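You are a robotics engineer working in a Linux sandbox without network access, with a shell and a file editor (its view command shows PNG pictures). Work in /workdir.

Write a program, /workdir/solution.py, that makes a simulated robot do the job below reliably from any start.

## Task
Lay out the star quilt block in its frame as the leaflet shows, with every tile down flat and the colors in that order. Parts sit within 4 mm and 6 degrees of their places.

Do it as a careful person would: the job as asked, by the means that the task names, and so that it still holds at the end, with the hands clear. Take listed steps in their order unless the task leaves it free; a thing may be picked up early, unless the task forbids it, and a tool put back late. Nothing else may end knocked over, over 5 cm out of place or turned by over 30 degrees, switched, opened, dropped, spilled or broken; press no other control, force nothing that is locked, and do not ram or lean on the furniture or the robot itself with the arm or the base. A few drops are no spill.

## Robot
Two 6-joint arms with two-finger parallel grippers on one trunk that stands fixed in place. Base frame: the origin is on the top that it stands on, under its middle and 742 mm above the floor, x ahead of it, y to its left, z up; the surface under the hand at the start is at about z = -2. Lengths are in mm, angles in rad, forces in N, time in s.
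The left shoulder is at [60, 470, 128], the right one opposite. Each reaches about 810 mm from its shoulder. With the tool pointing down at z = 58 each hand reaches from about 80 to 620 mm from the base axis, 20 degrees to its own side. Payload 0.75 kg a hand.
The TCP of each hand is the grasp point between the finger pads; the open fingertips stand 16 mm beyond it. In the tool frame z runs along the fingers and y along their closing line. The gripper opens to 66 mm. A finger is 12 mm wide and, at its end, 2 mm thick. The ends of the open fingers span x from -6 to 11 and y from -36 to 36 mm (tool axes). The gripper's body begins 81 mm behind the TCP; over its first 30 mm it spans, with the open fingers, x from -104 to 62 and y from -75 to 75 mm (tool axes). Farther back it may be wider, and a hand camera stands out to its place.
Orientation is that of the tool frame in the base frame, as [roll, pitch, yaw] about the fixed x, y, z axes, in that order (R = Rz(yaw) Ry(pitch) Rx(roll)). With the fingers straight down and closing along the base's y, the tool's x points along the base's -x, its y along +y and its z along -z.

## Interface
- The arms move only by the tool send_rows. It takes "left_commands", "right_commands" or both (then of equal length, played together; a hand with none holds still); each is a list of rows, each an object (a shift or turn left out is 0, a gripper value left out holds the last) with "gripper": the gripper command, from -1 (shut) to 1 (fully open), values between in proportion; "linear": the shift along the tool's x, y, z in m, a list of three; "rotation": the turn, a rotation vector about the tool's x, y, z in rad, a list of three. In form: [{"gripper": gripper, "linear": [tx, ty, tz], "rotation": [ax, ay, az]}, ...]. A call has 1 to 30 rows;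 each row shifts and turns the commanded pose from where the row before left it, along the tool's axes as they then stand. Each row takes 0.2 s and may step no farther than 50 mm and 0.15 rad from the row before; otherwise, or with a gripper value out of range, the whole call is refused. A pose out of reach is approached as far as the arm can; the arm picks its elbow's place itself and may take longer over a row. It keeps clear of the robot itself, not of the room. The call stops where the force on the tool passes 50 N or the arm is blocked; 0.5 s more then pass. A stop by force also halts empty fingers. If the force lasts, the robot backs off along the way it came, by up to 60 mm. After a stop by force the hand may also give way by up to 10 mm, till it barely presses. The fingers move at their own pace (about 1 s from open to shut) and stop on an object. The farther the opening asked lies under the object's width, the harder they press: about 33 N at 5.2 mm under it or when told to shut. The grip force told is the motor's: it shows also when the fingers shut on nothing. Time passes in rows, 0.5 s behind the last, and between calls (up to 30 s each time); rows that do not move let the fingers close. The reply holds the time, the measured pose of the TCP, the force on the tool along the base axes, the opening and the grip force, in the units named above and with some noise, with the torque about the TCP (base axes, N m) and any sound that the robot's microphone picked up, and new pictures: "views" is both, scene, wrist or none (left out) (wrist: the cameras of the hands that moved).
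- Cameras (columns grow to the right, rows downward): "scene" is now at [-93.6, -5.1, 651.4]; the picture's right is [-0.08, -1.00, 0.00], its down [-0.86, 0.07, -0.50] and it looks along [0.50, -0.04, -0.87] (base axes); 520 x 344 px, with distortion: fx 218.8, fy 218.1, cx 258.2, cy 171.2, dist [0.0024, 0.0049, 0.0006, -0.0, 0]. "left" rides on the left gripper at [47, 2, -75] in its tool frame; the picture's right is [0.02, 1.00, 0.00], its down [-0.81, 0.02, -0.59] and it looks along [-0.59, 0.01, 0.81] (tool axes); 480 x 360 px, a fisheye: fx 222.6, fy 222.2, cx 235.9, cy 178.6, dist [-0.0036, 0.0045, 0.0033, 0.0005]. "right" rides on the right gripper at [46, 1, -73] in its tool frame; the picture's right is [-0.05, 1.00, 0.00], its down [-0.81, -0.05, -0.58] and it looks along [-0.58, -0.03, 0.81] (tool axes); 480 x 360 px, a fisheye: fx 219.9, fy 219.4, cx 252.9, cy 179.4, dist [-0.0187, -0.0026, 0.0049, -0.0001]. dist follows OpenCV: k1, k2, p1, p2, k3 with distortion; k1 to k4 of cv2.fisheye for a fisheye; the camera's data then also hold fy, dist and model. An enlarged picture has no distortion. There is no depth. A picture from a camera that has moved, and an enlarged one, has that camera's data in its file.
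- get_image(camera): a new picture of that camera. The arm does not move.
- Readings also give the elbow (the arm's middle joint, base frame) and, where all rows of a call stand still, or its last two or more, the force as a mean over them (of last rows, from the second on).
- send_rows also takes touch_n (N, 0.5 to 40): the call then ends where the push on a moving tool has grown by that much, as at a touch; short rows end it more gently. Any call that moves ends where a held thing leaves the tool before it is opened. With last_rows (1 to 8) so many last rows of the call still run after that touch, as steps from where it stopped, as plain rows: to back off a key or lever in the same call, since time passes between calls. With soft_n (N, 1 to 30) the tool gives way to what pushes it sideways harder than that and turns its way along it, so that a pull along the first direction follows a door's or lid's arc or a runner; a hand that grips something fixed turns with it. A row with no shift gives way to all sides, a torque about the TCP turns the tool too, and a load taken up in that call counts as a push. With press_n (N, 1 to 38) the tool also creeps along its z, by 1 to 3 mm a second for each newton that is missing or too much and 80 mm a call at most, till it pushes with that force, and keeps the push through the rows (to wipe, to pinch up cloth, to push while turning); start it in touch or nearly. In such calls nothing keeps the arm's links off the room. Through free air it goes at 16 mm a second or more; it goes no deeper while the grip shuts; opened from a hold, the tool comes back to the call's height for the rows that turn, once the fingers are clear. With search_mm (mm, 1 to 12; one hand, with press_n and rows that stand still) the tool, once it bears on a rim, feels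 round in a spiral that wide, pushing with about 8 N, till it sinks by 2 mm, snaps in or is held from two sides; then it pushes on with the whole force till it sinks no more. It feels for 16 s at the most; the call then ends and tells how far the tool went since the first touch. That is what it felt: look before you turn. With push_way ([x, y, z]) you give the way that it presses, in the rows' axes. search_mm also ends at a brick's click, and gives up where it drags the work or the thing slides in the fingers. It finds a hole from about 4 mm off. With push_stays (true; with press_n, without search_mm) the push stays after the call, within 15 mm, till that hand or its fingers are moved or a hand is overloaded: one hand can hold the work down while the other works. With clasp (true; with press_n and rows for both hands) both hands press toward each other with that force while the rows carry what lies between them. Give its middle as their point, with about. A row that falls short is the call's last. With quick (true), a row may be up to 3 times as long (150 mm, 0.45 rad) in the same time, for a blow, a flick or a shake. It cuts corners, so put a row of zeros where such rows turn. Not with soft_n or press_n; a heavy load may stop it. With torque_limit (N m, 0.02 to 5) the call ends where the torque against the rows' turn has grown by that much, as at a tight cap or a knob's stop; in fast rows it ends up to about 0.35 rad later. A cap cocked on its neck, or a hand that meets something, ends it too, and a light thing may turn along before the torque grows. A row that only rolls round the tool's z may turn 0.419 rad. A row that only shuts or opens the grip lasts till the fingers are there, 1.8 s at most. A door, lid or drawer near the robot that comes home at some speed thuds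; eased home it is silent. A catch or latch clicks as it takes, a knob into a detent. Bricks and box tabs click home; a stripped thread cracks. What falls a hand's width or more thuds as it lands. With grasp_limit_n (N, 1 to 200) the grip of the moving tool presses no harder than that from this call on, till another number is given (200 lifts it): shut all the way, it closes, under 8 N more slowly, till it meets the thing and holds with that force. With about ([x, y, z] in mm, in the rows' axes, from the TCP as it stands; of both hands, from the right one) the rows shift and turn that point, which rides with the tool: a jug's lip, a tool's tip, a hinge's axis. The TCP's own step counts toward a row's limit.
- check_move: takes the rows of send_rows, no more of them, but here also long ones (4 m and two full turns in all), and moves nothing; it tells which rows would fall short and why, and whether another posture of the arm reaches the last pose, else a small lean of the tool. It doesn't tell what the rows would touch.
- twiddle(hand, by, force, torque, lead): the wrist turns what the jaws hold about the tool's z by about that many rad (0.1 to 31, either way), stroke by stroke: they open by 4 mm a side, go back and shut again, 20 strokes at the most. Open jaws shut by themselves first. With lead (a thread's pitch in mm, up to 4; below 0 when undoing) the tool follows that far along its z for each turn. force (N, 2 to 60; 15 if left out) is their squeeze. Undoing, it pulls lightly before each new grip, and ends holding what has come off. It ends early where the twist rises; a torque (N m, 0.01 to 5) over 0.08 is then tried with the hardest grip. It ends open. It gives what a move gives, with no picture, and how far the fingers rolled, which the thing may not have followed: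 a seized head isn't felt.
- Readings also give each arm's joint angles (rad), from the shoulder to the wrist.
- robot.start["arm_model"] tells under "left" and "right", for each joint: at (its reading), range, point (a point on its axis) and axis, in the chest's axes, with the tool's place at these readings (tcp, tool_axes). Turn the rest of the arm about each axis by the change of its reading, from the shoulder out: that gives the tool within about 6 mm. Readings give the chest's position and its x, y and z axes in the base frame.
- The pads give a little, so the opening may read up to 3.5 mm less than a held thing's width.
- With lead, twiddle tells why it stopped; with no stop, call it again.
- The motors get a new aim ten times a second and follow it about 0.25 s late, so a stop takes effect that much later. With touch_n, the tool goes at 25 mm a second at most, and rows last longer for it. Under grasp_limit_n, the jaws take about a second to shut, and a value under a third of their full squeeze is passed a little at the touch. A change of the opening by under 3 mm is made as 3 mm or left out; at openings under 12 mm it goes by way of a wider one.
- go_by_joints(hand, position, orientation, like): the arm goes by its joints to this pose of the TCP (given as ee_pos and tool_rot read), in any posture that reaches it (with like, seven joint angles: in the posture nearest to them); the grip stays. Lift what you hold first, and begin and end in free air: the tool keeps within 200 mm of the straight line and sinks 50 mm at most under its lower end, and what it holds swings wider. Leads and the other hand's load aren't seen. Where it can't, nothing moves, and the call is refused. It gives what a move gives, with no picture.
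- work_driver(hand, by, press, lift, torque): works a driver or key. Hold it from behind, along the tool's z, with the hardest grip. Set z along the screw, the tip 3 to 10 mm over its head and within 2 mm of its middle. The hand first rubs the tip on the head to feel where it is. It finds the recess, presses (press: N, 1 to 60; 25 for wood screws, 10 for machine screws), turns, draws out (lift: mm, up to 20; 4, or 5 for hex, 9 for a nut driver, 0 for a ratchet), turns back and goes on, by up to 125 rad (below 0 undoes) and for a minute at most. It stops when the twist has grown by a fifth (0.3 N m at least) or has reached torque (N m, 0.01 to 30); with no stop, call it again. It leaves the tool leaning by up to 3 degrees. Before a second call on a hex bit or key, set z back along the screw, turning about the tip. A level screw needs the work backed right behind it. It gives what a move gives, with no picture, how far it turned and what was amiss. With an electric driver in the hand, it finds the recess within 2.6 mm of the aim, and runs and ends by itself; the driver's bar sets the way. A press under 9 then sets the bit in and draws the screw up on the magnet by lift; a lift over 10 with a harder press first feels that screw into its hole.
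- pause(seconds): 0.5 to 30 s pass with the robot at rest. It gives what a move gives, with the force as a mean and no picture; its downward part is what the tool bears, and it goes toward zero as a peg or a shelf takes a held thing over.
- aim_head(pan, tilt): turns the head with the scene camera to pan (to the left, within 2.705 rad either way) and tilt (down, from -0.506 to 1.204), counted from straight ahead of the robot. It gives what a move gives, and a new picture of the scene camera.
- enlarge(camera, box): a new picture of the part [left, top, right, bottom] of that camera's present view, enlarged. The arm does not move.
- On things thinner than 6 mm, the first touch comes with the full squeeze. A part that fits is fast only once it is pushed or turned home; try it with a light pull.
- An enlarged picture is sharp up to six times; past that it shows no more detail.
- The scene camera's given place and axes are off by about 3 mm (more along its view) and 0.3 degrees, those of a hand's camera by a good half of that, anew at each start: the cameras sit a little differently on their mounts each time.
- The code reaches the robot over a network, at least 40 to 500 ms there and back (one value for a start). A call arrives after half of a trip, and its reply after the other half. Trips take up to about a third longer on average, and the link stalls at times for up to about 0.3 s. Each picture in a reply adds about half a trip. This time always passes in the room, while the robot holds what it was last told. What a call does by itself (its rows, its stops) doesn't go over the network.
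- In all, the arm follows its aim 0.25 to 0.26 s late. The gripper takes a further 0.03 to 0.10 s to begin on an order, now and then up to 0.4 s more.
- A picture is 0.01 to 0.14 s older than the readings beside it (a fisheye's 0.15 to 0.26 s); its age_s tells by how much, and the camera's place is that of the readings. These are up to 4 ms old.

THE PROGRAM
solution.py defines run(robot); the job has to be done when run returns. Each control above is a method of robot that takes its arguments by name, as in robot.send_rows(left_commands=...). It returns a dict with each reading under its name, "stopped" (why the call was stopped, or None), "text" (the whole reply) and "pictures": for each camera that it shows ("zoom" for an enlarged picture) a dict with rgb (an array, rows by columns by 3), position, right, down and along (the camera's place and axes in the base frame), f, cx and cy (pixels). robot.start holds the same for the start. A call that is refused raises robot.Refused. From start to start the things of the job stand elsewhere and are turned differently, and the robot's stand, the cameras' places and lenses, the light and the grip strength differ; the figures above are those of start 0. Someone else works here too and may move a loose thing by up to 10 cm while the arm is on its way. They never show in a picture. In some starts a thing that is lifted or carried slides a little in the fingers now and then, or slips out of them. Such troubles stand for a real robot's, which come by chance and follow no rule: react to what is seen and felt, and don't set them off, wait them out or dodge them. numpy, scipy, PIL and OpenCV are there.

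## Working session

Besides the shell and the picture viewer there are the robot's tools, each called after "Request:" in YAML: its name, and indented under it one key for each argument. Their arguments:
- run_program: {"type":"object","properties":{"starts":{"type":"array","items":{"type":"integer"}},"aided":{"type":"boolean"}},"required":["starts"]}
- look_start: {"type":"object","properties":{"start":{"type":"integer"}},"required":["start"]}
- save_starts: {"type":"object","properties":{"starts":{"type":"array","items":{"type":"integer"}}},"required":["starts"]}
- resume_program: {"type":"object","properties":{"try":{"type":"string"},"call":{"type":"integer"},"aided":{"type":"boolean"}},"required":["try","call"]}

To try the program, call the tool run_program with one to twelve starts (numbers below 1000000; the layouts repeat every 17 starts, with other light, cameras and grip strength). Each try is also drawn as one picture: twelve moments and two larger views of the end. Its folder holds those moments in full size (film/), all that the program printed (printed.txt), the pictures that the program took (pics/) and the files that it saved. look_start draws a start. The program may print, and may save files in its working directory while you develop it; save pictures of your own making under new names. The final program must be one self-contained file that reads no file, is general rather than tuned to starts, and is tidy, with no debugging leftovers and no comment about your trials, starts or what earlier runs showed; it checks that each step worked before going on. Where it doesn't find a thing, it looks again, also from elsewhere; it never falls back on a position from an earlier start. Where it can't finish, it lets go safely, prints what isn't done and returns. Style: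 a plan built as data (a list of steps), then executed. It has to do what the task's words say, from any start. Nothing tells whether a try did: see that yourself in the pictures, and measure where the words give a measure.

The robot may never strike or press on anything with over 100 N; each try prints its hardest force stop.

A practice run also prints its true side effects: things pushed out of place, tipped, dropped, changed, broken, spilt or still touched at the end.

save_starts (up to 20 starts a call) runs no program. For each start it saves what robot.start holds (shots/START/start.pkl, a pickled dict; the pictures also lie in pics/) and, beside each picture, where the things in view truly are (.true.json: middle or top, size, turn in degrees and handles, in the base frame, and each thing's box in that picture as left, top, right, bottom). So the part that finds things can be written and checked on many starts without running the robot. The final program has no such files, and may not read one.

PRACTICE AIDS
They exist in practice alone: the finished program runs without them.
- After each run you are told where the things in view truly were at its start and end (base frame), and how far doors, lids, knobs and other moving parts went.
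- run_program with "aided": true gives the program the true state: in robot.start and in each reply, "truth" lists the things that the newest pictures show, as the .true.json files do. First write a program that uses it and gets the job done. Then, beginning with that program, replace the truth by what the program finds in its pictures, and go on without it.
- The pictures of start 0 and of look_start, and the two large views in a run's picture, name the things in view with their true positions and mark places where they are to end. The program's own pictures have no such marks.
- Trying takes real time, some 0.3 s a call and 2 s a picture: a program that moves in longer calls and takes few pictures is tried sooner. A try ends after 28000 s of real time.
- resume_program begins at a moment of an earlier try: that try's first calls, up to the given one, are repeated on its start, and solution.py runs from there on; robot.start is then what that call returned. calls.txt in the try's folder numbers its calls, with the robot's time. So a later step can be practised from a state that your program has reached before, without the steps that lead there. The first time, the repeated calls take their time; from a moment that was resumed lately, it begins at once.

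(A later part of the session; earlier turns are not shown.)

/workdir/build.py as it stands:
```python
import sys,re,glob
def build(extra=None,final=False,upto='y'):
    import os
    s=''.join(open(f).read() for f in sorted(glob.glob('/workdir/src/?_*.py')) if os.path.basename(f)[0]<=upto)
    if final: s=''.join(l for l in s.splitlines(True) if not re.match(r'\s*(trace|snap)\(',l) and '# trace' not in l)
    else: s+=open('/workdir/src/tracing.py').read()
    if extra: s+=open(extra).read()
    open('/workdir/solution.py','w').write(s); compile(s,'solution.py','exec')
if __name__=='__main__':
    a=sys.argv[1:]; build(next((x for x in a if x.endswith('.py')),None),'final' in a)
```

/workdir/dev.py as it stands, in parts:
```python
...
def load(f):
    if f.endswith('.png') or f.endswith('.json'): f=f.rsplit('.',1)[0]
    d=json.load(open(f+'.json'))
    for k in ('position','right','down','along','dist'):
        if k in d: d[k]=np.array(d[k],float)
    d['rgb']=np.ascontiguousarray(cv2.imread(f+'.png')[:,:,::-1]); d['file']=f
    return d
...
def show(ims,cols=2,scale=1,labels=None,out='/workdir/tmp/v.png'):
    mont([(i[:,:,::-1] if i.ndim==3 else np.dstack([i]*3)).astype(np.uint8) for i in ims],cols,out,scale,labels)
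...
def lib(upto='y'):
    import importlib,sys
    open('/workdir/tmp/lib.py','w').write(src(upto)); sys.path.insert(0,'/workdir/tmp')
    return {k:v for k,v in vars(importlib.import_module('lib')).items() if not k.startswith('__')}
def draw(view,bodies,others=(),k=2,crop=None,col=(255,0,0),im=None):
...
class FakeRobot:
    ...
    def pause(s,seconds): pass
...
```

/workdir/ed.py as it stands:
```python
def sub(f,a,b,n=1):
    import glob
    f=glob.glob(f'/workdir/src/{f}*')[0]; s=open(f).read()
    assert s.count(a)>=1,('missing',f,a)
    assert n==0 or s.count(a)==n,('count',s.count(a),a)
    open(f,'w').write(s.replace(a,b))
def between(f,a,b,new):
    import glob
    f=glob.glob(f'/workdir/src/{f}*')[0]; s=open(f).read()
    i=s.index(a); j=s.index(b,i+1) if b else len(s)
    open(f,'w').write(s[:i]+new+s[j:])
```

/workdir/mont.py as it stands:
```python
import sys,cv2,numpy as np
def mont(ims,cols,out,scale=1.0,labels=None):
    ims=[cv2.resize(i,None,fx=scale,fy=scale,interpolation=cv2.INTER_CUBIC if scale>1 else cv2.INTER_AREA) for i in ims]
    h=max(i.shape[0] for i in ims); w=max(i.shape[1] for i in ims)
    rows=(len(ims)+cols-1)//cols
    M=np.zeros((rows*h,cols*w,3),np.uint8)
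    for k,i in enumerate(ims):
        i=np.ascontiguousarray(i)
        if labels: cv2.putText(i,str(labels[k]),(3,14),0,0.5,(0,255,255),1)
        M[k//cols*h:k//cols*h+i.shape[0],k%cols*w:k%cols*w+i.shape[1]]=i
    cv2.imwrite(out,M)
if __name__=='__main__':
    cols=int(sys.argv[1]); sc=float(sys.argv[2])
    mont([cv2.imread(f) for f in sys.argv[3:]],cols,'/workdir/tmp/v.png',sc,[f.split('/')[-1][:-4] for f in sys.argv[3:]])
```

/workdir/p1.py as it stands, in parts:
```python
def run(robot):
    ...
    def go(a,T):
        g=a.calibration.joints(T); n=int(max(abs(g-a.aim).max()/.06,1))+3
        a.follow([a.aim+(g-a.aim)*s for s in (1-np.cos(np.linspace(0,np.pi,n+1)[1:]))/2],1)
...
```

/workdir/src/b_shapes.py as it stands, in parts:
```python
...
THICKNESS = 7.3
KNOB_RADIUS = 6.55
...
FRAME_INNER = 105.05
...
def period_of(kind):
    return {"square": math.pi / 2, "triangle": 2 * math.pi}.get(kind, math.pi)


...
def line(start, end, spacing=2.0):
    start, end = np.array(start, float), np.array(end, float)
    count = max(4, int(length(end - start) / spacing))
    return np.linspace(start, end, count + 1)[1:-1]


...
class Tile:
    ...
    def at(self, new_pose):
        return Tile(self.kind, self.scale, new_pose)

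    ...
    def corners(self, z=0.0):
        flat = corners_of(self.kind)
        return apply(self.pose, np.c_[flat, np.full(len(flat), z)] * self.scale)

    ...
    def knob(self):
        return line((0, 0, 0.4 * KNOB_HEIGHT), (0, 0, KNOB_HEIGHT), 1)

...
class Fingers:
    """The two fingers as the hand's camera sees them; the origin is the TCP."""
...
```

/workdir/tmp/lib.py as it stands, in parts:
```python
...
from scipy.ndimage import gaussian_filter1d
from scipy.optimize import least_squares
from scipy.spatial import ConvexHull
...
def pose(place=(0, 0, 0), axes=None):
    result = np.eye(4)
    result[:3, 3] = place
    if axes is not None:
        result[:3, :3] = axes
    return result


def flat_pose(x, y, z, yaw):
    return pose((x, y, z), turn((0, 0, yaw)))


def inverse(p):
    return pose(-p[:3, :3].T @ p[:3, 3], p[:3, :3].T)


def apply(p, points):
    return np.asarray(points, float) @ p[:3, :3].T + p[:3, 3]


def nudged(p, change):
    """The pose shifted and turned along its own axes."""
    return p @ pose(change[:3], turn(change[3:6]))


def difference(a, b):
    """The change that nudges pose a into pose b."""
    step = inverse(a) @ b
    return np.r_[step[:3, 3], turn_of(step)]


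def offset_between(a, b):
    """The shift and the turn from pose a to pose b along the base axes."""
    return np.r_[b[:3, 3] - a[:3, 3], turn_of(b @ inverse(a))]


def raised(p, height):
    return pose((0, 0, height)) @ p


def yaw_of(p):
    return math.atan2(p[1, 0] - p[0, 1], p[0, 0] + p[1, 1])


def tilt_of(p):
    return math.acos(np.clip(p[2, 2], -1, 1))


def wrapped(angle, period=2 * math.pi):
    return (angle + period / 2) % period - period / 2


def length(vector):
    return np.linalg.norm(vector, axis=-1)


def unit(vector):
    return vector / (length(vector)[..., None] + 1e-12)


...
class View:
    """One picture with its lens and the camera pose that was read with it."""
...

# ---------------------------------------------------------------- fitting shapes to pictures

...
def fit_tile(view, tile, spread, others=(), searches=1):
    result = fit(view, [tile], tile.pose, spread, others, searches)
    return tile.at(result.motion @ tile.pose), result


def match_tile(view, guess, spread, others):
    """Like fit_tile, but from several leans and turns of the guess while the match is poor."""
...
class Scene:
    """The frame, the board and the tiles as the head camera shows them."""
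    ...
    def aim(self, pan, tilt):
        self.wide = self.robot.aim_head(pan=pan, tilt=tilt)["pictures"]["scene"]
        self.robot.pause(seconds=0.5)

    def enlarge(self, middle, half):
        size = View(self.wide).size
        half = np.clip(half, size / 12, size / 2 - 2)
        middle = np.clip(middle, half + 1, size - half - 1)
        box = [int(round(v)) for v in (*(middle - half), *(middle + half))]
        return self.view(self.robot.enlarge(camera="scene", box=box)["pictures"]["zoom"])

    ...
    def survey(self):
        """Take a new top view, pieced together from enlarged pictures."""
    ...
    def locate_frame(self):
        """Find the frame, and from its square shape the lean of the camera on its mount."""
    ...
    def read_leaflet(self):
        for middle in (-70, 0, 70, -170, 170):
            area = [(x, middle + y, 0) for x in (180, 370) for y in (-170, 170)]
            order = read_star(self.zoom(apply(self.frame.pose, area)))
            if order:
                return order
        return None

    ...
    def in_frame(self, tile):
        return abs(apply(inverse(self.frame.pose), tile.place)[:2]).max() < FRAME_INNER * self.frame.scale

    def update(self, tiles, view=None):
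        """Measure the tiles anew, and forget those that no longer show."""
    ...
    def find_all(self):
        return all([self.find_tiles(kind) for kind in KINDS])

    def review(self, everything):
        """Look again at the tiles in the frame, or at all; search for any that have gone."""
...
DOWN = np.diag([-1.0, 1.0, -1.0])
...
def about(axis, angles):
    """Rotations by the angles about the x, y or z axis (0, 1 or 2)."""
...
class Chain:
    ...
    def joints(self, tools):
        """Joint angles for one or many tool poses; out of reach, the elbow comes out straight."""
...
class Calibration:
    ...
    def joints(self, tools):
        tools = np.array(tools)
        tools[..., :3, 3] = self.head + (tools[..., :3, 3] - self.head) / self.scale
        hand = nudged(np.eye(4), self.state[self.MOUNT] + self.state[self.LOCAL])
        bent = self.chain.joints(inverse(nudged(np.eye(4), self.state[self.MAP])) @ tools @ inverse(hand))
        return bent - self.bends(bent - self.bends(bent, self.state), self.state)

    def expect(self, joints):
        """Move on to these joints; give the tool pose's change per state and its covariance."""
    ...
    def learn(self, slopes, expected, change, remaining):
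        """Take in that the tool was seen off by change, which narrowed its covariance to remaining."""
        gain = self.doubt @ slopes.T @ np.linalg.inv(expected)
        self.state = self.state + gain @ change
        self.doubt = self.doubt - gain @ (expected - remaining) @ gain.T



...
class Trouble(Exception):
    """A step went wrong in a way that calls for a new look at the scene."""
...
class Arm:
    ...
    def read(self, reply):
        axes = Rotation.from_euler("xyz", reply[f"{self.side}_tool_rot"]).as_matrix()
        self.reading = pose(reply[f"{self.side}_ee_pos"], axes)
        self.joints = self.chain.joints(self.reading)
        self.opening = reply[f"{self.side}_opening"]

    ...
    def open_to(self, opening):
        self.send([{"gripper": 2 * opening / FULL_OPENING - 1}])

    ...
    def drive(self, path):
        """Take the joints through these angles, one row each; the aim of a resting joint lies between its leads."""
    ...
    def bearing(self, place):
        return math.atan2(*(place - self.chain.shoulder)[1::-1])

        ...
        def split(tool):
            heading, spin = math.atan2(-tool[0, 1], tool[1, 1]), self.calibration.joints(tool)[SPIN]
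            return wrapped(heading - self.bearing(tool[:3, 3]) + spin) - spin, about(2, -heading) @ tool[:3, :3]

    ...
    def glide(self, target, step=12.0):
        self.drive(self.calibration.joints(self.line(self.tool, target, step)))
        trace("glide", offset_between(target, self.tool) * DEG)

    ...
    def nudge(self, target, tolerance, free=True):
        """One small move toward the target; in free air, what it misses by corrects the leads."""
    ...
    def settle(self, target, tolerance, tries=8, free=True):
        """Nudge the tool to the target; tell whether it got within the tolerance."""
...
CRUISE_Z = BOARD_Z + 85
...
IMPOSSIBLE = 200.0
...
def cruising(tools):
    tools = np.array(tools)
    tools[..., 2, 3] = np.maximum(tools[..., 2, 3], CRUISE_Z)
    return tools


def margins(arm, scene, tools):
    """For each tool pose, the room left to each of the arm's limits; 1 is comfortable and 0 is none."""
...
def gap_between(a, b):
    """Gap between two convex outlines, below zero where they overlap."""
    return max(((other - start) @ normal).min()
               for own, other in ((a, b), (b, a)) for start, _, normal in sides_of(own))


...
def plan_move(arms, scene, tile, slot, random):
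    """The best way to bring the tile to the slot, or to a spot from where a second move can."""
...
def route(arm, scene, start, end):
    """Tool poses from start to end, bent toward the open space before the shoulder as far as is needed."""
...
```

```bash
cd /workdir && export OMP_NUM_THREADS=1 && cat > src/h_hand.py <<'E'


# ---------------------------------------------------------------- handling tiles

WORK_OPENING = 33.0
ROUGH = (1.2, 1.2, 1.0, 0.03, 0.03, 0.04)
FINE = (0.5, 0.5, 0.9, 0.015, 0.015, 0.008)


def gaps_round(tile, frame, neighbours):
    """The tile's gaps, seen from above, to the four walls and to each neighbour."""
    back = inverse(frame.pose)
    own = apply(back, tile.corners(-THICKNESS))[:, :2]
    return np.r_[FRAME_INNER * frame.scale - np.r_[own.max(0), -own.min(0)],
                 [gap_between(own, apply(back, other.corners())[:, :2]) for other in neighbours]]


def roomiest(tile, frame, neighbours):
    """The pose near the tile's own at which it is easiest to lower between its neighbours."""
    def moved(change):
        return nudged(tile.pose, (*change[:2], 0, 0, 0, change[2] / 50))

    def crowding(change):
        return np.r_[np.exp(-gaps_round(tile.at(moved(change)), frame, neighbours) / 1.5), change / 50]

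    return moved(least_squares(crowding, np.zeros(3), max_nfev=15).x)


class Hand(Arm):
    """An arm with its camera, which finds, carries and lays tiles."""

    def __init__(self, robot, side, scene):
        super().__init__(robot, side)
        self.scene = scene
        self.held = self.hold = None

    @property
    def carried(self):
        return self.held.at(self.tool @ self.hold)

    def tool_for(self, tile_pose):
        return tile_pose @ inverse(self.hold)

    def fingers(self):
        return Fingers(self.opening, self.tool, self.calibration.scale)

    def posed(self, view):
        view.pose = self.tool @ pose(self.mount[:3, 3] * self.calibration.scale, self.mount[:3, :3])
        return view

    def look(self):
        self.read(self.robot.pause(seconds=0.5))
        return self.posed(View(self.robot.get_image(camera=self.side)["pictures"][self.side]))

    def travel(self, target):
        """Rise clear of the tiles and cross to above the target."""
        start = cruising(self.tool)
        rise = self.line(self.tool, start, 15) if self.tool[2, 3] < CRUISE_Z - 8 else []
        self.drive(self.calibration.joints([*rise, *route(self, self.scene, start, cruising(target))]))
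        trace("travel", offset_between(cruising(target), self.tool) * DEG)

    def park(self):
        """Go out of the head camera's sight of the work."""
        rest = pose((330, self.chain.shoulder[1], 280), DOWN)
        if self.scene.frame is None:
            self.glide(rest, 30)
        else:
            self.travel(rest)

    def locate(self, view, landmarks, tries=1):
        """Learn where the tool truly is from how the picture shows these things; tell whether they showed."""
        slopes, expected = self.calibration.expect(self.joints)
        others = [self.fingers()] + ([self.carried] if self.held else [])
        results = [fit(self.posed(view), landmarks, self.tool, expected, others, 1, seed) for seed in range(tries)]
        result = max(results, key=lambda r: r.count)
        trace("locate", result.change[:6] * DEG, "sd", np.sqrt(np.diag(result.doubt))[:6] * DEG, result.support, int(result.count), "#", view.number)
        if result.support < 0.55:
            return False
        self.calibration.learn(slopes, expected, -result.change[:6], result.doubt[:6, :6])
        return True

    def calibrate(self):
        """Look at the frame and the tiles from several postures; tell whether enough views matched."""
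        middle = self.scene.frame.pose[:3, 3]
        inward = unit((self.chain.shoulder - middle) * (1, 1, 0))
        matched = 0
        for back, height, spin, lean in ((90, 170, 0, 0), (90, 130, -1.3, 0.3), (50, 110, -2.5, 0.35),
                                         (230, 150, -0.6, 0.1), (90, 130, 1.3, 0.3), (50, 110, 2.5, 0.35)):
            place = middle + back * inward + (0, 0, height)
            tool = pose(place, about(2, self.bearing(place) - spin) @ DOWN @ about(1, lean))
            while margins(self, self.scene, tool).min() < 0.5 and length(tool[:3, 3] - place) < 150:
                tool = pose(15 * inward) @ tool
            self.travel(tool)
            matched += self.locate(self.look(), [self.scene.frame, *self.scene.tiles], 3)
        trace("calibration", self.calibration.state[:3], self.calibration.state[6] * 100, np.degrees(self.calibration.state[7:16]), self.calibration.state[16:19])
        return matched >= 3

    def sight(self, tile, guess, spread):
        """The tile's pose as this hand sees it."""
        others = [self.fingers(), self.scene.frame] + [t for t in self.scene.tiles if t is not tile]
        view = self.look()
        found, result = match_tile(view, tile.at(guess), spread, others)
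        trace("sight", difference(guess, found.pose) * DEG, result.quality, "#", view.number)
        if result.quality < 0.5:
            raise Trouble(f"the {tile.kind} tile is not where it was seen")
        return found.pose

    def pick(self, tile, grip):
        """Take the tile by its knob."""
        self.open_to(WORK_OPENING)
        self.travel(tile.pose @ grip)
        self.glide(raised(tile.pose @ grip, 35))
        seen = self.sight(tile, tile.pose, (4, 4, 3, 0.02, 0.02, 0.04))
        self.glide(raised(seen @ grip, 9))
        seen = self.sight(tile, seen, (1.5, 1.5, 1.5, 0.01, 0.01, 0.02))
        if not self.settle(seen @ grip, ROUGH) and not self.settle(seen @ grip, 2 * np.array(ROUGH), 2):
            raise Trouble(f"the fingers did not get round the {tile.kind} tile's knob")
        self.held, self.hold = tile, inverse(self.tool) @ seen
        self.open_to(0)
        self.hold[1, 3] = 0
        trace("shut", self.opening)
        self.glide(raised(self.tool, 14))
        self.check_hold(self.look(), 1.0)

    def check_hold(self, view, doubt=0.5):
        """Measure how the tile sits in the fingers now."""
        tile, others = self.carried, [self.fingers()]
        if self.opening < 0.8 * KNOB_RADIUS * tile.scale:
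            self.held = None
            raise Trouble(f"the {tile.kind} tile is not in the fingers")
        found, result = fit_tile(view, tile, doubt * np.array((1.2, 1.2, 1, 0.015, 0.015, 0.04)), others)
        if result.quality < 0.8:
            slid, better = match_tile(view, tile, (3, 3, 3, 0.08, 0.08, 0.12), others)
            if better.quality > result.quality + 0.08:
                found, result = slid, better
        trace("hold", difference(tile.pose, found.pose) * DEG, "sd", np.sqrt(np.diag(result.doubt))[:6] * DEG, result.quality, self.opening, "#", view.number)
        if result.quality < 0.35:
            raise Trouble(f"the {tile.kind} tile does not show in the fingers")
        self.hold = inverse(self.tool) @ found.pose

    def observe(self, landmarks):
        view = self.look()
        self.check_hold(view)
        self.locate(view, landmarks)

    def depths(self):
        """How far each corner of the carried tile's underside is below the tops of the laid tiles."""
        return self.scene.frame.pose[2, 3] + THICKNESS * self.held.scale - self.carried.corners(-THICKNESS)[:, 2]

    def enter(self, entry, neighbours):
        """Line the tile up just above its gap, and lower it in."""
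        frame = self.scene.frame
        wanted = gaps_round(self.held.at(entry), frame, neighbours).min()
        gate = self.tool_for(raised(entry, THICKNESS * self.held.scale + 2))
        for attempt in range(12):
            self.nudge(gate, FINE)
            gap = gaps_round(self.carried, frame, neighbours).min()
            if gap > min(wanted - 0.45 - 0.05 * attempt, 2) and self.depths().max() > -3.2:
                break
        trace("gate", wanted, gap, self.depths())
        for _ in range(3):
            self.nudge(self.tool_for(raised(entry, 4)), FINE, free=False)
            if self.depths().min() > 1.5:
                break
        trace("entered", gaps_round(self.carried, frame, neighbours).min(), self.depths())

    def lay(self, goal):
        """Lay the carried tile at its place in the frame."""
        frame = self.scene.frame
        laid = [t for t in self.scene.tiles if t is not self.held and self.scene.in_frame(t)]
        neighbours = [t for t in laid if length(t.place - goal[:3, 3]) < 130]
        entry = roomiest(self.held.at(goal), frame, neighbours)
        self.travel(self.tool_for(entry))
        self.observe([frame, *laid])
        for _ in range(5):
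            self.glide(self.tool_for(raised(entry, THICKNESS + 7)))
            self.observe([frame, *laid])
            self.enter(entry, neighbours)
            self.observe([frame, *laid])
            if self.depths().min() > 1.0:
                break
            trace("RETRY", self.depths())
        else:
            raise Trouble(f"the {self.held.kind} tile did not go into its gap")
        self.settle(self.tool_for(raised(goal, 1.2)), (0.6, 0.6, 1.2, 0.025, 0.025, 0.012), 5, free=False)
        self.release()

    def put_aside(self, goal):
        """Put the carried tile down outside the frame."""
        landmarks = [self.scene.frame] + [t for t in self.scene.tiles if t is not self.held]
        self.travel(self.tool_for(goal))
        self.observe(landmarks)
        self.glide(self.tool_for(raised(goal, 5)))
        self.settle(self.tool_for(raised(goal, -0.5)), ROUGH, 3, free=False)
        self.release()

    def release(self):
        self.held.pose, self.held = self.carried.pose, None
        self.open_to(WORK_OPENING)
E
cat > src/i_job.py <<'E'


# ---------------------------------------------------------------- the job

@dataclass
class Step:
    """One step of the leaflet: the tiles of a kind go to these places, given as x, y and turn in the frame."""
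    kind: str
    places: list


def build_plan(colours):
    """The leaflet's steps: corner squares, side triangles, then the star a colour at a time."""
    def ring(radius, angles, turned):
        return [(radius * math.cos(a), radius * math.sin(a), a + turned) for a in np.radians(angles)]

    plan = [Step("square", ring(104.2, (45, 135, 225, 315), math.pi / 4)),
            Step("triangle", ring(86.96, (0, 90, 180, 270), math.pi / 2))]
    for number, colour in enumerate(colours):
        plan.append(Step(colour, ring(56.4, (45 * number - 67.5, 45 * number + 112.5), 0)))
    return plan


# Tiles are laid this much farther out than drawn, which shares the frame's play among all the gaps.
SPREAD = 1.018
MOST_SHIFT, MOST_TURN, MOST_TILT = 3.2, math.radians(3.5), math.radians(2.5)


class Job:
    """Carries out the plan, checking each tile with the head camera before going on."""

    def __init__(self, robot):
        self.robot = robot
        self.scene = Scene(robot)
        self.hands = [Hand(robot, side, self.scene) for side in ("left", "right")]
        self.random = np.random.default_rng(0)

    def prepare(self):
        """Find everything and calibrate the arms; give the star's colours."""
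        for hand in self.hands:
            hand.park()
        scene, colours = self.scene, None
        for pan, tilt in ((0, 0.95), (0.15, 0.85), (-0.15, 1.05)):
            scene.aim(pan, tilt)
            scene.survey()
            if scene.locate_frame():
                colours = colours or scene.read_leaflet()
                if scene.find_all() and colours:
                    break
        else:
            raise Trouble("the frame, the leaflet or a tile was not found")
        for hand in self.hands:
            hand.open_to(WORK_OPENING)
            if not (hand.calibrate() or hand.calibrate()):
                raise Trouble(f"the {hand.side} hand's camera does not show the frame")
            hand.park()
        return colours

    def slot(self, place, spread=1.0):
        x, y, yaw = place
        frame = self.scene.frame
        return frame.pose @ flat_pose(*(frame.scale * np.array((x * spread, y * spread, THICKNESS))), yaw)

    def fills(self, tile, place):
        error = inverse(self.slot(place)) @ tile.pose
        return (length(error[:3, 3]) < MOST_SHIFT and tilt_of(error) < MOST_TILT
                and abs(wrapped(yaw_of(error), period_of(tile.kind))) < MOST_TURN)

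    def open_work(self, step):
        """The step's tiles that are not in place, and its places that are not filled."""
        tiles = [t for t in self.scene.tiles if t.kind == step.kind]
        return ([t for t in tiles if not any(self.fills(t, p) for p in step.places)],
                [p for p in step.places if not any(self.fills(t, p) for t in tiles)])

    def next_move(self, tiles, places):
        """Share the tiles out among the places, and give the move to make first."""
        moves = [[plan_move(self.hands, self.scene, t, self.slot(p, SPREAD), self.random) for p in places] for t in tiles]
        costs = np.array([[min(m.cost, IMPOSSIBLE) - 1000 * (length(m.tile.place - m.goal[:3, 3]) < 25) for m in row]
                          for row in moves])
        row, column = min(zip(*linear_sum_assignment(costs)), key=lambda pair: costs[pair])
        return moves[row][column]

    def carry_out(self, move):
        hand, troubled = move.arm, False
        trace("=== MOVE", move.tile.kind, hand.side, move.tile.place, move.goal[:2, 3], move.cost, "call", CALLS[0])
        try:
            hand.pick(move.tile, move.grip)
            if self.scene.in_frame(move.tile.at(move.goal)):
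                hand.lay(move.goal)
            else:
                hand.put_aside(move.goal)
        except Trouble as trouble:
            print(f"Looking again, as {trouble}.")
            move.tile.failures += 1
            troubled = True
            if hand.held:
                raise
        hand.park()
        self.scene.review(troubled)
        trace("RESULT", move.tile.kind, difference(move.goal, move.tile.pose) * DEG)

    def do(self, step):
        """Work on the step till it is done or the tries run out; tell which."""
        for _ in range(4 * len(step.places)):
            tiles, places = self.open_work(step)
            if not places:
                return True
            if tiles:
                self.carry_out(self.next_move(tiles, places))
            else:
                self.scene.review(True)
        return False


def run(robot):
    robot = Recorder(robot)  # trace
    job = Job(robot)
    try:
        plan = build_plan(job.prepare())
        for step in plan[:STEPS]:
            if not job.do(step):
                print(f"Not done: the {step.kind} tiles are not all in place.")
                return
    except Trouble as trouble:
        print(f"Not done: {trouble}.")
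    finally:
        robot.save(job)  # trace
E
cat > src/tracing.py <<'E'


import pickle, zlib, time
np.set_printoptions(precision=1, suppress=True, linewidth=200, floatmode="fixed")
DEG = np.array((1, 1, 1, 57.3, 57.3, 57.3))
CALLS = [0, 0]
LINES, FITS = [], []
STEPS = 6
def trace(*a):
    def one(x):
        if isinstance(x, np.ndarray): return "[" + " ".join(("%.2f" if a[0] == "nudge" else "%.1f") % v for v in x.ravel()) + "]"
        return "%.2f" % x if isinstance(x, float) else str(x)
    LINES.append(" ".join(map(one, a)))
_print = print
def print(*a):
    _print(*a); trace("PRINT", *a)
_view_init, _fit = View.__init__, fit
def _init(self, picture):
    _view_init(self, picture); self.number = CALLS[1]; self.crc = zlib.crc32(self.rgb.tobytes())
View.__init__ = _init
def fit(view, bodies, anchor, spread, others=(), searches=1, seed=0):
    r = _fit(view, bodies, anchor, spread, others, searches, seed)
    pack = lambda bs: [(type(b).__name__, {k: np.copy(v) if isinstance(v, np.ndarray) else v for k, v in vars(b).items()}) for b in bs]
    FITS.append(dict(view={k: v for k, v in vars(view).items() if k != "rgb"}, bodies=pack(bodies), anchor=np.copy(anchor), spread=spread, others=pack(others), searches=searches, result=vars(r)))
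    return r
class Recorder:
    def __init__(self, robot):
        self.robot, self.start, self.Refused, self.log, self.t0 = robot, robot.start, robot.Refused, [], time.time()
    def __getattr__(self, name):
        def call(**k):
            CALLS[0] += 1
            r = getattr(self.robot, name)(**k)
            CALLS[1] += bool(r.get("pictures"))
            self.log.append(dict({a: b for a, b in r.items() if a != "pictures"}, name=name, n=CALLS[0], line=len(LINES)))
            return r
        return call
    def save(self, job):
        s = job.scene
        open("trace.txt", "w").write("\n".join(LINES) + "\n")
        pickle.dump(dict(fits=FITS, calls=self.log, frame=s.frame and vars(s.frame), tiles=[vars(t) for t in s.tiles]), open("log.pkl", "wb"))
        _print("real %.0f s, cpu %.0f s," % (time.time() - self.t0, time.process_time()), {k: sum(l.startswith(k) for l in LINES) for k in ("===", "RETRY", "nudge", "STOP")})
E
python3 - <<'E'
from ed import *
sub('a_','import least_squares','import least_squares, linear_sum_assignment')
E
echo "STEPS = 1" > p1.py; python3 build.py p1.py
```

```text
(no output)
```

Request:
run_program:
  starts: [11]

```text
start 11: the program ran to its end; ended at 603 s after 408 calls; force stops 0; side effects: none; picture: runs/013_start11/film.png
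truly, at the start (base frame, mm): diamond tile middle [303.0, -239.0, 20.0], turned 101.0 degrees; diamond tile middle [122.0, 127.0, 10.0], turned 147.0 degrees; diamond tile middle [478.0, 193.0, 20.0], turned -117.0 degrees; diamond tile middle [90.0, -172.0, 10.0], turned 82.0 degrees; diamond tile middle [317.0, 182.0, 20.0], turned -63.0 degrees; diamond tile middle [472.0, -257.0, 20.0], turned -141.0 degrees; diamond tile middle [418.0, 166.0, 20.0], turned 92.0 degrees; diamond tile middle [396.0, -244.0, 20.0], turned -141.0 degrees; triangle tile middle [291.0, 286.0, 20.0], turned 17.0 degrees; triangle tile middle [416.0, 408.0, 13.0], turned 24.0 degrees; triangle tile middle [325.0, -416.0, 20.0], turned 150.0 degrees; triangle tile middle [405.0, -479.0, 15.0], turned 84.0 degrees; square tile middle [220.0, 322.0, 19.0], turned -97.0 degrees; square tile middle [556.0, 357.0, 16.0], turned -179.0 degrees; square tile middle [276.0, -448.0, 20.0], turned -79.0 degrees; square tile middle [490.0, -443.0, 20.0], turned -111.0 degrees
truly, at the end (base frame, mm): diamond tile middle [303.0, -239.0, 20.0], turned 101.0 degrees; diamond tile middle [122.0, 127.0, 10.0], turned 147.0 degrees; diamond tile middle [478.0, 193.0, 20.0], turned -117.0 degrees; diamond tile middle [90.0, -172.0, 10.0], turned 82.0 degrees; diamond tile middle [316.0, 182.0, 20.0], turned -63.0 degrees; diamond tile middle [472.0, -257.0, 20.0], turned -141.0 degrees; diamond tile middle [418.0, 166.0, 20.0], turned 92.0 degrees; diamond tile middle [395.0, -244.0, 20.0], turned -141.0 degrees; triangle tile middle [291.0, 286.0, 20.0], turned 17.0 degrees; triangle tile middle [416.0, 408.0, 13.0], turned 24.0 degrees; triangle tile middle [325.0, -416.0, 20.0], turned 150.0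 degrees; triangle tile middle [405.0, -480.0, 14.0], turned 84.0 degrees; square tile middle [428.0, 35.0, 30.0], turned 89.0 degrees; square tile middle [278.0, 38.0, 30.0], turned -1.0 degrees; square tile middle [276.0, -114.0, 30.0], turned -91.0 degrees; square tile middle [426.0, -117.0, 30.0], turned 89.0 degrees
real 635 s, cpu 45 s, {'===': 10, 'RETRY': 0, 'nudge': 82, 'STOP': 0}
```

```bash
cd /workdir && grep -v -E "^(guess|route)" runs/013_start11/trace.txt | head -75; grep -E "^(===|RESULT)" runs/013_start11/trace.txt
```

```text
fingers [-1.9 -0.3 -0.7] 0.98
fingers [-2.3 1.2 2.2] 0.95
glide [-0.8 -0.5 -0.5 0.1 -0.1 -0.2]
glide [0.9 0.0 -0.1 0.1 -0.2 0.2]
travel [1.1 0.9 -1.4 0.3 0.1 0.3]
locate [-1.7 1.3 0.2 -3.2 -0.2 0.2] sd [0.2 0.2 0.2 0.1 0.0 0.0] 0.86 736 # 32
travel [0.3 0.5 -4.3 0.2 0.1 -0.0]
locate [-0.2 1.0 -0.3 -0.2 0.1 0.2] sd [0.2 0.1 0.1 0.0 0.1 0.0] 0.87 803 # 33
travel [0.9 1.2 -4.0 0.5 0.2 0.2]
locate [0.5 -0.2 -0.4 -0.3 0.1 0.0] sd [0.2 0.2 0.1 0.0 0.0 0.0] 0.95 693 # 34
travel [0.9 0.5 -1.5 0.1 -0.1 0.0]
locate [-1.7 0.3 0.9 -0.1 -0.2 0.0] sd [0.2 0.2 0.1 0.1 0.0 0.0] 0.86 555 # 35
travel [0.9 -0.3 -2.8 -0.1 -0.2 0.1]
locate [0.7 -0.2 -0.5 -0.2 -0.1 0.0] sd [0.2 0.2 0.1 0.0 0.1 0.0] 0.89 762 # 36
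travel [-2.6 0.2 -4.8 0.4 0.2 -0.0]
locate [0.5 -0.3 -0.4 -0.2 -0.1 -0.1] sd [0.1 0.1 0.1 0.0 0.0 0.0] 0.91 869 # 37
calibration [-1.9 -1.4 3.6] 1.05 [0.9 -0.2 0.4 -3.2 0.0 0.7 0.1 -0.1 0.0] [0.3 0.2 -0.3]
travel [-0.4 -0.0 0.8 0.1 -0.2 -0.2]
travel [1.4 -0.0 -1.5 -0.1 0.1 -0.3]
locate [-7.2 -3.8 2.2 2.7 1.0 2.2] sd [0.3 0.3 0.3 0.1 0.1 0.0] 0.72 612 # 38
travel [-0.1 0.5 -2.3 0.1 0.1 0.1]
locate [-1.6 0.5 -0.8 0.3 0.2 0.0] sd [0.2 0.2 0.1 0.1 0.1 0.0] 0.81 639 # 39
travel [-0.2 0.3 -2.4 -0.3 0.0 0.2]
locate [-0.8 0.2 -0.4 -0.2 -0.0 -0.1] sd [0.1 0.1 0.1 0.0 0.0 0.0] 0.88 853 # 40
travel [1.0 0.6 -1.2 -0.0 0.2 0.1]
locate [-0.1 0.3 1.8 0.3 -0.1 0.0] sd [0.2 0.3 0.2 0.1 0.0 0.0] 0.78 559 # 41
travel [1.7 -0.2 -1.9 -0.2 -0.2 0.0]
locate [2.1 -0.6 0.0 -0.1 -0.3 -0.1] sd [0.2 0.2 0.1 0.0 0.1 0.0] 0.84 757 # 42
travel [-0.1 -0.3 -3.4 -0.4 0.0 0.0]
locate [0.6 -0.4 -0.1 0.1 -0.1 -0.0] sd [0.2 0.2 0.1 0.1 0.1 0.0] 0.89 583 # 43
calibration [-2.8 -6.5 3.3] 0.98 [-0.2 -0.2 -0.4 2.8 -0.0 -2.8 0.1 -0.1 -0.0] [0.5 0.9 -0.4]
travel [0.9 -1.1 -0.2 -0.1 -0.1 -0.2]
=== MOVE square right [275.7 -456.2 12.5] [273.7 -119.3] 0.66 call 80
travel [0.4 -1.3 -1.3 -0.0 -0.2 -0.1]
glide [1.6 -0.2 -0.3 0.1 -0.3 -0.0]
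sight [1.9 1.2 -0.0 0.2 -0.2 0.1] 0.87 # 44
glide [0.9 -0.9 -1.1 -0.0 -0.3 -0.3]
sight [0.3 0.0 -0.3 -0.3 -0.1 -0.1] 0.77 # 45
nudge [0.28 1.80 -0.00 0.00 -0.84 0.19] [-0.25 -0.05 0.01 0.04 -0.23 -0.28] [1.28 -0.78 -0.16 0.28 0.56 -0.11]
shut 11.90
glide [1.6 0.2 -0.3 0.1 -0.3 0.1]
hold [0.0 -0.0 -0.2 -0.1 -0.4 1.8] sd [0.1 0.1 0.2 0.4 0.4 0.2] 0.77 11.90 # 46
travel [-0.1 0.7 -1.6 -0.2 -0.1 0.0]
hold [-0.0 -0.1 0.3 -0.1 0.1 -0.2] sd [0.1 0.1 0.2 0.3 0.3 0.2] 0.77 11.90 # 47
locate [0.8 -0.0 0.2 -0.1 -0.0 -0.1] sd [0.2 0.3 0.3 0.1 0.1 0.0] 0.86 351 # 47
glide [-0.1 -1.4 -3.8 -0.2 0.0 0.0]
hold [-0.1 -0.0 0.1 -0.1 0.0 -0.1] sd [0.1 0.1 0.2 0.3 0.3 0.2] 0.78 11.90 # 48
locate [-0.5 0.5 -0.3 0.0 -0.0 -0.0] sd [0.1 0.2 0.2 0.1 0.1 0.0] 0.77 383 # 48
nudge [0.07 0.25 -0.53 0.00 0.00 0.00] [0.13 0.24 -0.04 -0.24 -0.00 0.02] [-0.43 -0.12 -1.85 -0.35 -0.17 0.22]
gate 3.87 3.40 [-0.0 0.2 -0.2 -0.4]
nudge [0.00 0.47 0.00 0.00 -0.32 0.00] [-0.01 0.22 0.00 -0.04 -0.15 -0.13] [0.22 0.12 -1.75 -0.56 -0.10 0.21]
entered 3.61 [5.5 5.7 5.1 4.9]
hold [0.0 -0.0 0.0 -0.0 0.0 0.0] sd [0.1 0.1 0.2 0.3 0.3 0.2] 0.77 11.90 # 49
locate [-0.1 0.3 0.1 -0.0 -0.0 -0.0] sd [0.1 0.2 0.2 0.1 0.1 0.0] 0.77 386 # 49
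nudge [0.12 -0.40 0.99 0.00 0.00 0.21] [-0.13 -0.11 -0.03 0.09 -0.39 -0.27] [1.78 1.16 0.74 -0.66 0.02 0.11]
nudge [0.09 0.14 0.00 0.00 0.43 0.19] [-0.05 -0.05 -0.14 -0.08 -0.23 0.05] [1.66 1.17 0.73 -0.87 0.11 0.03]
nudge [0.08 0.14 0.00 0.00 0.40 0.00] [-0.07 -0.15 0.02 0.00 -0.41 0.01] [1.56 1.17 0.73 -0.87 0.11 0.02]
nudge [0.07 0.14 0.00 0.00 0.39 0.00] [-0.08 -0.14 0.02 0.06 -0.39 -0.15] [1.46 1.17 0.73 -0.79 0.14 0.12]
nudge [0.06 0.14 0.00 0.00 0.37 0.14] [-0.05 -0.13 -0.00 -0.00 -0.35 -0.02] [1.36 1.17 0.73 -0.85 0.16 0.03]
travel [0.9 -1.4 0.1 0.1 -0.0 0.4]
seen square [1.8 6.6 -1.8 0.8 -0.1 -0.1] 0.81
RESULT square [3.1 7.5 0.0 0.0 0.0 -0.1]
=== MOVE square right [276.9 -111.9 21.5] [273.7 -119.3] 0.66 call 112
travel [-0.7 -0.8 -1.4 0.1 -0.3 -0.1]
glide [1.2 -1.1 -2.7 0.1 -0.2 0.1]
sight [-0.3 0.5 1.7 -0.7 0.3 -0.1] 0.87 # 51
glide [-0.0 -0.1 -0.9 0.1 -0.3 0.4]
sight [0.3 0.0 -0.2 0.1 -0.2 0.1] 0.82 # 52
nudge [0.00 1.03 0.00 0.00 -0.48 -0.17] [0.00 -0.02 0.06 0.03 -0.22 -0.31] [0.46 0.39 -0.19 -0.20 0.00 0.49]
shut 12.20
glide [-0.3 -0.8 -2.7 -0.1 -0.0 0.2]
hold [-0.2 -0.1 0.0 -0.0 0.0 -0.7] sd [0.1 0.1 0.2 0.4 0.4 0.2] 0.79 12.20 # 53
travel [0.2 -1.0 -2.9 -0.5 0.2 -0.1]
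hold [0.0 0.0 -0.0 -0.1 0.1 -0.1] sd [0.1 0.1 0.2 0.3 0.3 0.2] 0.78 12.20 # 54
locate [0.5 -0.3 0.1 0.0 0.1 -0.0] sd [0.2 0.2 0.3 0.1 0.1 0.0] 0.88 351 # 54
=== MOVE square right [275.7 -456.2 12.5] [273.7 -119.3] 0.66 call 80
RESULT square [3.1 7.5 0.0 0.0 0.0 -0.1]
=== MOVE square right [276.9 -111.9 21.5] [273.7 -119.3] 0.66 call 112
RESULT square [4.3 6.4 0.0 0.0 0.0 0.1]
=== MOVE square right [278.1 -113.0 21.5] [273.7 -119.3] 0.66 call 144
RESULT square [5.2 7.5 0.0 0.0 0.0 0.5]
=== MOVE square right [279.1 -111.9 21.5] [273.7 -119.3] 0.66 call 176
RESULT square [4.6 6.4 0.0 0.0 0.0 0.3]
=== MOVE square right [278.4 -113.0 21.5] [273.7 -119.3] 0.66 call 208
RESULT square [5.3 7.8 0.0 0.0 0.0 -0.0]
=== MOVE square right [279.1 -111.6 21.5] [273.7 -119.3] 0.66 call 240
RESULT square [5.6 6.7 0.0 0.0 0.0 0.5]
=== MOVE square right [279.4 -112.7 21.5] [273.7 -119.3] 0.66 call 272
RESULT square [1.3 -0.2 0.0 0.0 0.0 0.1]
=== MOVE square right [492.3 -450.1 12.5] [428.3 -121.4] 0.76 call 304
RESULT square [0.6 -1.0 0.0 0.0 0.0 -0.1]
=== MOVE square left [555.2 359.0 8.2] [275.9 35.3] 0.77 call 338
RESULT square [-0.5 1.0 0.0 0.0 0.0 -0.1]
=== MOVE square left [217.0 321.7 11.7] [430.4 33.1] 0.88 call 374
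RESULT square [1.5 0.7 0.0 0.0 0.0 -0.0]
```

```bash
cd /workdir && cat >> dev.py <<'E'
class Run:
    def __init__(s,r):
        s.dir=sorted(glob.glob(f'/workdir/runs/{r}'))[-1]; d=pickle.load(open(s.dir+'/log.pkl','rb')); vars(s).update(d); s.files=None
        s.lines=open(s.dir+'/trace.txt').read().split('\n')
    def file(s,f):
        import zlib
        fs=sorted((p for p in glob.glob(s.dir+'/pics/*.png') if not os.path.basename(p).startswith('000')),key=lambda p:int(os.path.basename(p).split('_')[0]))
        n=f['view']['number']-1
        for k in sorted(range(len(fs)),key=lambda k:abs(k-n))[:30]:
            if zlib.crc32(load(fs[k])['rgb'].tobytes())==f['view']['crc']: return fs[k]
        return fs[n]
    def get(s,f):
        import lib
        v=lib.View.__new__(lib.View); vars(v).update(f['view']); v.rgb=load(s.file(f))['rgb']
        un=lambda bs:[getattr(lib,n)(**k) for n,k in bs]
        return v,un(f['bodies']),un(f['others'])
    def of(s,n): return [f for f in s.fits if f['view']['number']==n]
    def overlay(s,n,k=2,which=None):
        from dataclasses import replace
        im=None; F=s.of(n)
        for f in (F if which is None else [F[i] for i in which]):
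            v,b,o=s.get(f); b=[replace(x,pose=f['result']['motion']@x.pose) for x in b]; im=draw(v,b,o,k,im=im,col=(255,0,0) if len(b)==1 else (0,255,0))
        return im
    def raw(s,n): return s.get(s.of(n)[0])[0].rgb
E
python3 -c "
from dev import *
globals().update(lib())
R=Run('013_start11')
for c in R.calls[97:113]: print(c['n'],c['name'],c.get('clock'),c.get('right_ee_pos'),c.get('right_ft_force'),c.get('right_opening'),c.get('right_grasp_force'))
print(R.calls[108]['text'][-300:])
show([R.overlay(49)[:600,150:800],cv2.resize(R.raw(50),None,fx=1.3,fy=1.3)])
"
```

```text
98 pause 162.0 [284.8, -119.7, 45.2] [1.3, 1.9, 0.4] 11.9 27.2
99 get_image None None None None None
100 send_rows 163.3 [285.8, -117.5, 43.8] [-4.1, -4.7, 0.7] 11.9 26.7
101 send_rows 164.3 [286.4, -117.3, 38.5] [-1.5, -2.2, 0.8] 11.9 27.0
102 pause 165.3 [286.4, -117.3, 38.5] [-2.3, -1.9, 0.8] 11.9 26.9
103 get_image None None None None None
104 send_rows 166.7 [284.1, -119.9, 38.1] [6.0, 6.6, 1.3] 11.9 27.2
105 send_rows 167.6 [284.0, -119.9, 38.1] [-2.0, -3.3, 1.2] 11.9 27.3
106 send_rows 168.6 [283.9, -119.9, 38.1] [-2.2, -3.0, 3.6] 11.9 26.9
107 send_rows 169.5 [283.8, -119.9, 38.1] [-0.1, -0.4, 2.6] 11.9 27.5
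108 send_rows 170.5 [283.7, -119.9, 38.1] [-2.2, -2.0, 1.7] 11.9 26.1
109 send_rows 171.5 [282.5, -121.2, 37.9] [-1.1, -1.0, 4.0] 32.8 0.0
110 send_rows 178.0 [329.1, -461.6, 274.1] [0.7, 0.3, -3.7] 33.1 0.0
111 send_rows 179.0 [330.5, -467.8, 278.1] [-0.9, 1.2, -3.1] 33.1 0.0
112 enlarge None None None None None
113 send_rows 180.9 [330.5, -467.7, 278.1] [-0.8, 0.8, -3.4] 33.1 0.0
0
right_joint angles: [0.869, 0.443, 0.0, 1.639, 0.295, 1.251, 1.077]
right_elbow: [177.9, -330.9, 374.1]
right joints allow a turn about the tool's z of: [1.92, -4.014]
chest position: [0.2, -0.2, 128.0]
chest axes: [[1.0, 0.0, 0.0], [0.0, 1.0, 0.0], [0.0, 0.0, 1.0]]
head pan, tilt: [-0.002, 0.951]
```

View /workdir/tmp/v.png

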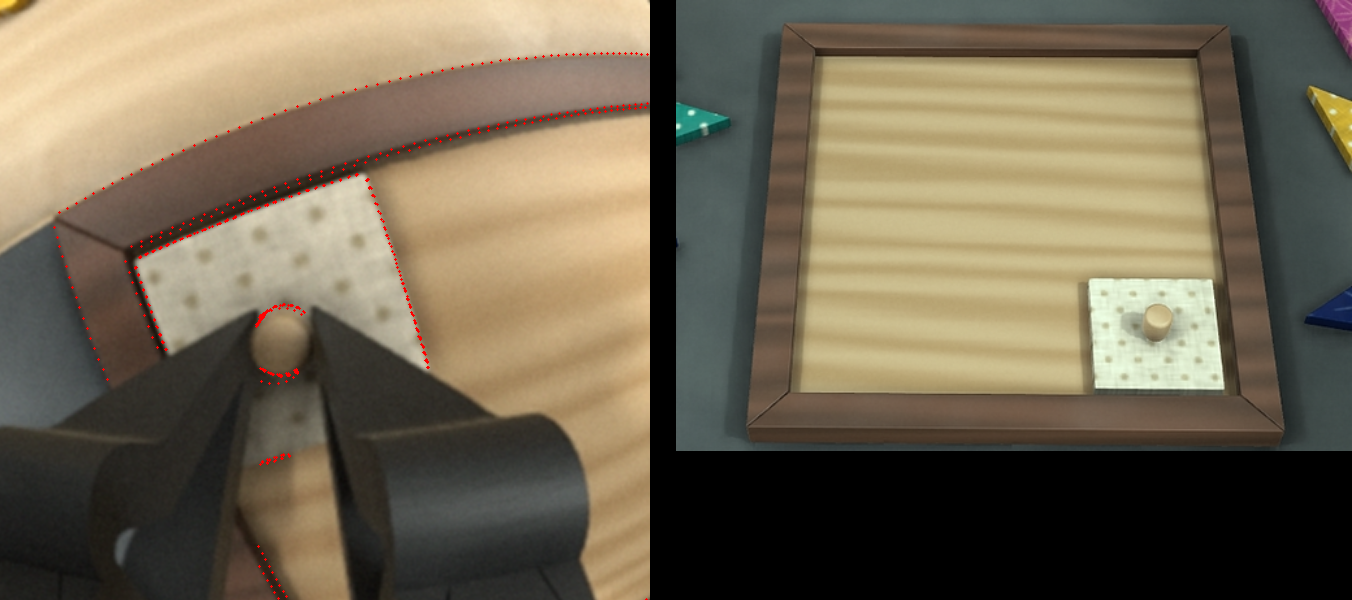

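```bash
cd /workdir && python3 -c "
from dev import *
globals().update(lib())
R=Run('013_start11')
L=R.lines
for i,l in enumerate(L):
    if l.startswith('==='): print(l[9:])
    if l.startswith('RESULT'):
        N=[x for x in L[i-14:i] if x.startswith('nudge')]; print('   ',[x.split('[')[-1][:16] for x in N[-4:]],l)
for a,c in zip(R.calls,R.calls[1:]):
  for h in ('left','right'):
    if a.get(h+'_opening',99)<20 and c.get(h+'_opening',0)>20: print(h,np.array(c[h+'_ee_pos'])-a[h+'_ee_pos'])
F=R.frame; print(F['scale'])
for t in R.tiles:
    if t['kind']=='square': print(apply(inverse(F['pose']),t['pose'][:3,3])/F['scale'])
n=R.fits[-1]['view']['number']
show([R.overlay(n,2)],1)
"
```

```text
square right [275.7 -456.2 12.5] [273.7 -119.3] 0.66 call 80
    ['1.66 1.17 0.73 -', '1.56 1.17 0.73 -', '1.46 1.17 0.73 -', '1.36 1.17 0.73 -'] RESULT square [3.1 7.5 0.0 0.0 0.0 -0.1]
square right [276.9 -111.9 21.5] [273.7 -119.3] 0.66 call 112
    ['1.09 1.47 0.32 -', '1.09 1.47 0.32 -', '1.20 1.36 0.32 -', '0.79 1.37 0.33 -'] RESULT square [4.3 6.4 0.0 0.0 0.0 0.1]
square right [278.1 -113.0 21.5] [273.7 -119.3] 0.66 call 144
    ['0.79 1.33 0.65 -', '0.90 1.33 0.54 -', '0.90 1.33 0.54 -', '0.89 1.43 0.55 -'] RESULT square [5.2 7.5 0.0 0.0 0.0 0.5]
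square right [279.1 -111.9 21.5] [273.7 -119.3] 0.66 call 176
    ['1.92 1.13 0.44 -', '1.89 1.15 0.43 -', '1.79 1.15 0.43 -', '1.79 1.15 0.43 -'] RESULT square [4.6 6.4 0.0 0.0 0.0 0.3]
square right [278.4 -113.0 21.5] [273.7 -119.3] 0.66 call 208
    ['0.62 0.85 0.58 -', '0.62 0.85 0.58 -', '0.62 0.95 0.58 -', '0.62 0.95 0.58 -'] RESULT square [5.3 7.8 0.0 0.0 0.0 -0.0]
square right [279.1 -111.6 21.5] [273.7 -119.3] 0.66 call 240
    ['2.32 0.84 0.47 -', '2.32 0.84 0.37 -', '2.32 0.94 0.37 -', '2.22 0.95 0.48 -'] RESULT square [5.6 6.7 0.0 0.0 0.0 0.5]
square right [279.4 -112.7 21.5] [273.7 -119.3] 0.66 call 272
    ['2.38 1.00 0.28 -', '2.38 1.00 0.28 -', '2.38 1.00 0.18 -', '2.38 1.10 0.18 -'] RESULT square [1.3 -0.2 0.0 0.0 0.0 0.1]
square right [492.3 -450.1 12.5] [428.3 -121.4] 0.76 call 304
    ['-0.64 1.42 0.57 ', '-0.54 1.42 0.57 ', '-0.54 1.52 0.57 ', '-0.54 1.52 0.57 '] RESULT square [0.6 -1.0 0.0 0.0 0.0 -0.1]
square left [555.2 359.0 8.2] [275.9 35.3] 0.77 call 338
    ['1.67 -0.97 0.85 ', '1.46 -0.88 0.75 ', '1.37 -0.89 0.77 ', '1.37 -0.89 0.67 '] RESULT square [-0.5 1.0 0.0 0.0 0.0 -0.1]
square left [217.0 321.7 11.7] [430.4 33.1] 0.88 call 374
    ['-2.49 -1.33 -0.2', '-1.76 -1.43 -0.1', '-1.77 -1.33 -0.1', '-1.66 -1.53 -0.3'] RESULT square [1.5 0.7 0.0 0.0 0.0 -0.0]
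right [-1.2 -1.3 -0.2]
right [ 0.1 -0.2  0. ]
right [-0.4 -0.1 -0.1]
right [-1.3 -1.3  0. ]
right [ 0.1 -0.2  0. ]
right [-1.  -0.7 -0.2]
right [-0.5  0.8  0.4]
right [ 0.8  0.8 -0.1]
left [-0.9 -0.4 -0.3]
left [-0.4 -0.9 -0.5]
1.0304502792276151
[-73.94 -74.98   7.3 ]
[ 73.87 -74.94   7.3 ]
[73.6  74.34  7.3 ]
[-74.58  74.24   7.3 ]
```

View /workdir/tmp/v.png

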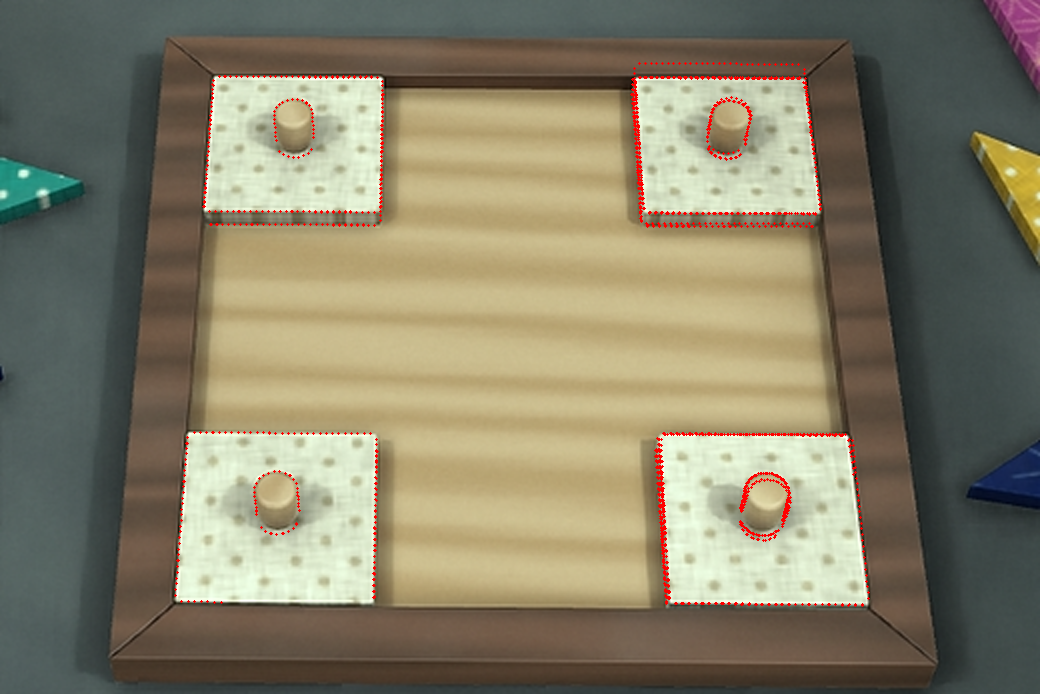

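```bash
cd /workdir && sed -n 104,112p runs/013_start11/calls.txt | cut -c1-150; cat > solution.py <<'E'
def run(robot):
    def P(tag,r):
        t=[t for t in r.get('truth',[]) if 'square' in t['name'] and abs(t['centre'][0]-276)<30 and abs(t['centre'][1]+115)<30] if isinstance(r.get('truth'),list) else r.get('truth')
        print(tag,r.get('right_ee_pos'),r.get('right_opening'),str(t)[:170])
    P('start',robot.get_image(camera='right'))
    robot.enlarge(camera='right',box=[190,130,310,220])
    P('open',robot.send_rows(right_commands=[{'gripper':0}]))
    P('pic',robot.get_image(camera='right'))
    robot.enlarge(camera='right',box=[190,130,310,220])
E
```

```text
104 166.7 s send_rows
105 167.6 s send_rows
106 168.6 s send_rows
107 169.5 s send_rows
108 170.5 s send_rows
109 171.5 s send_rows
110 178.0 s send_rows
111 179.0 s send_rows
112 179.1 s enlarge
```

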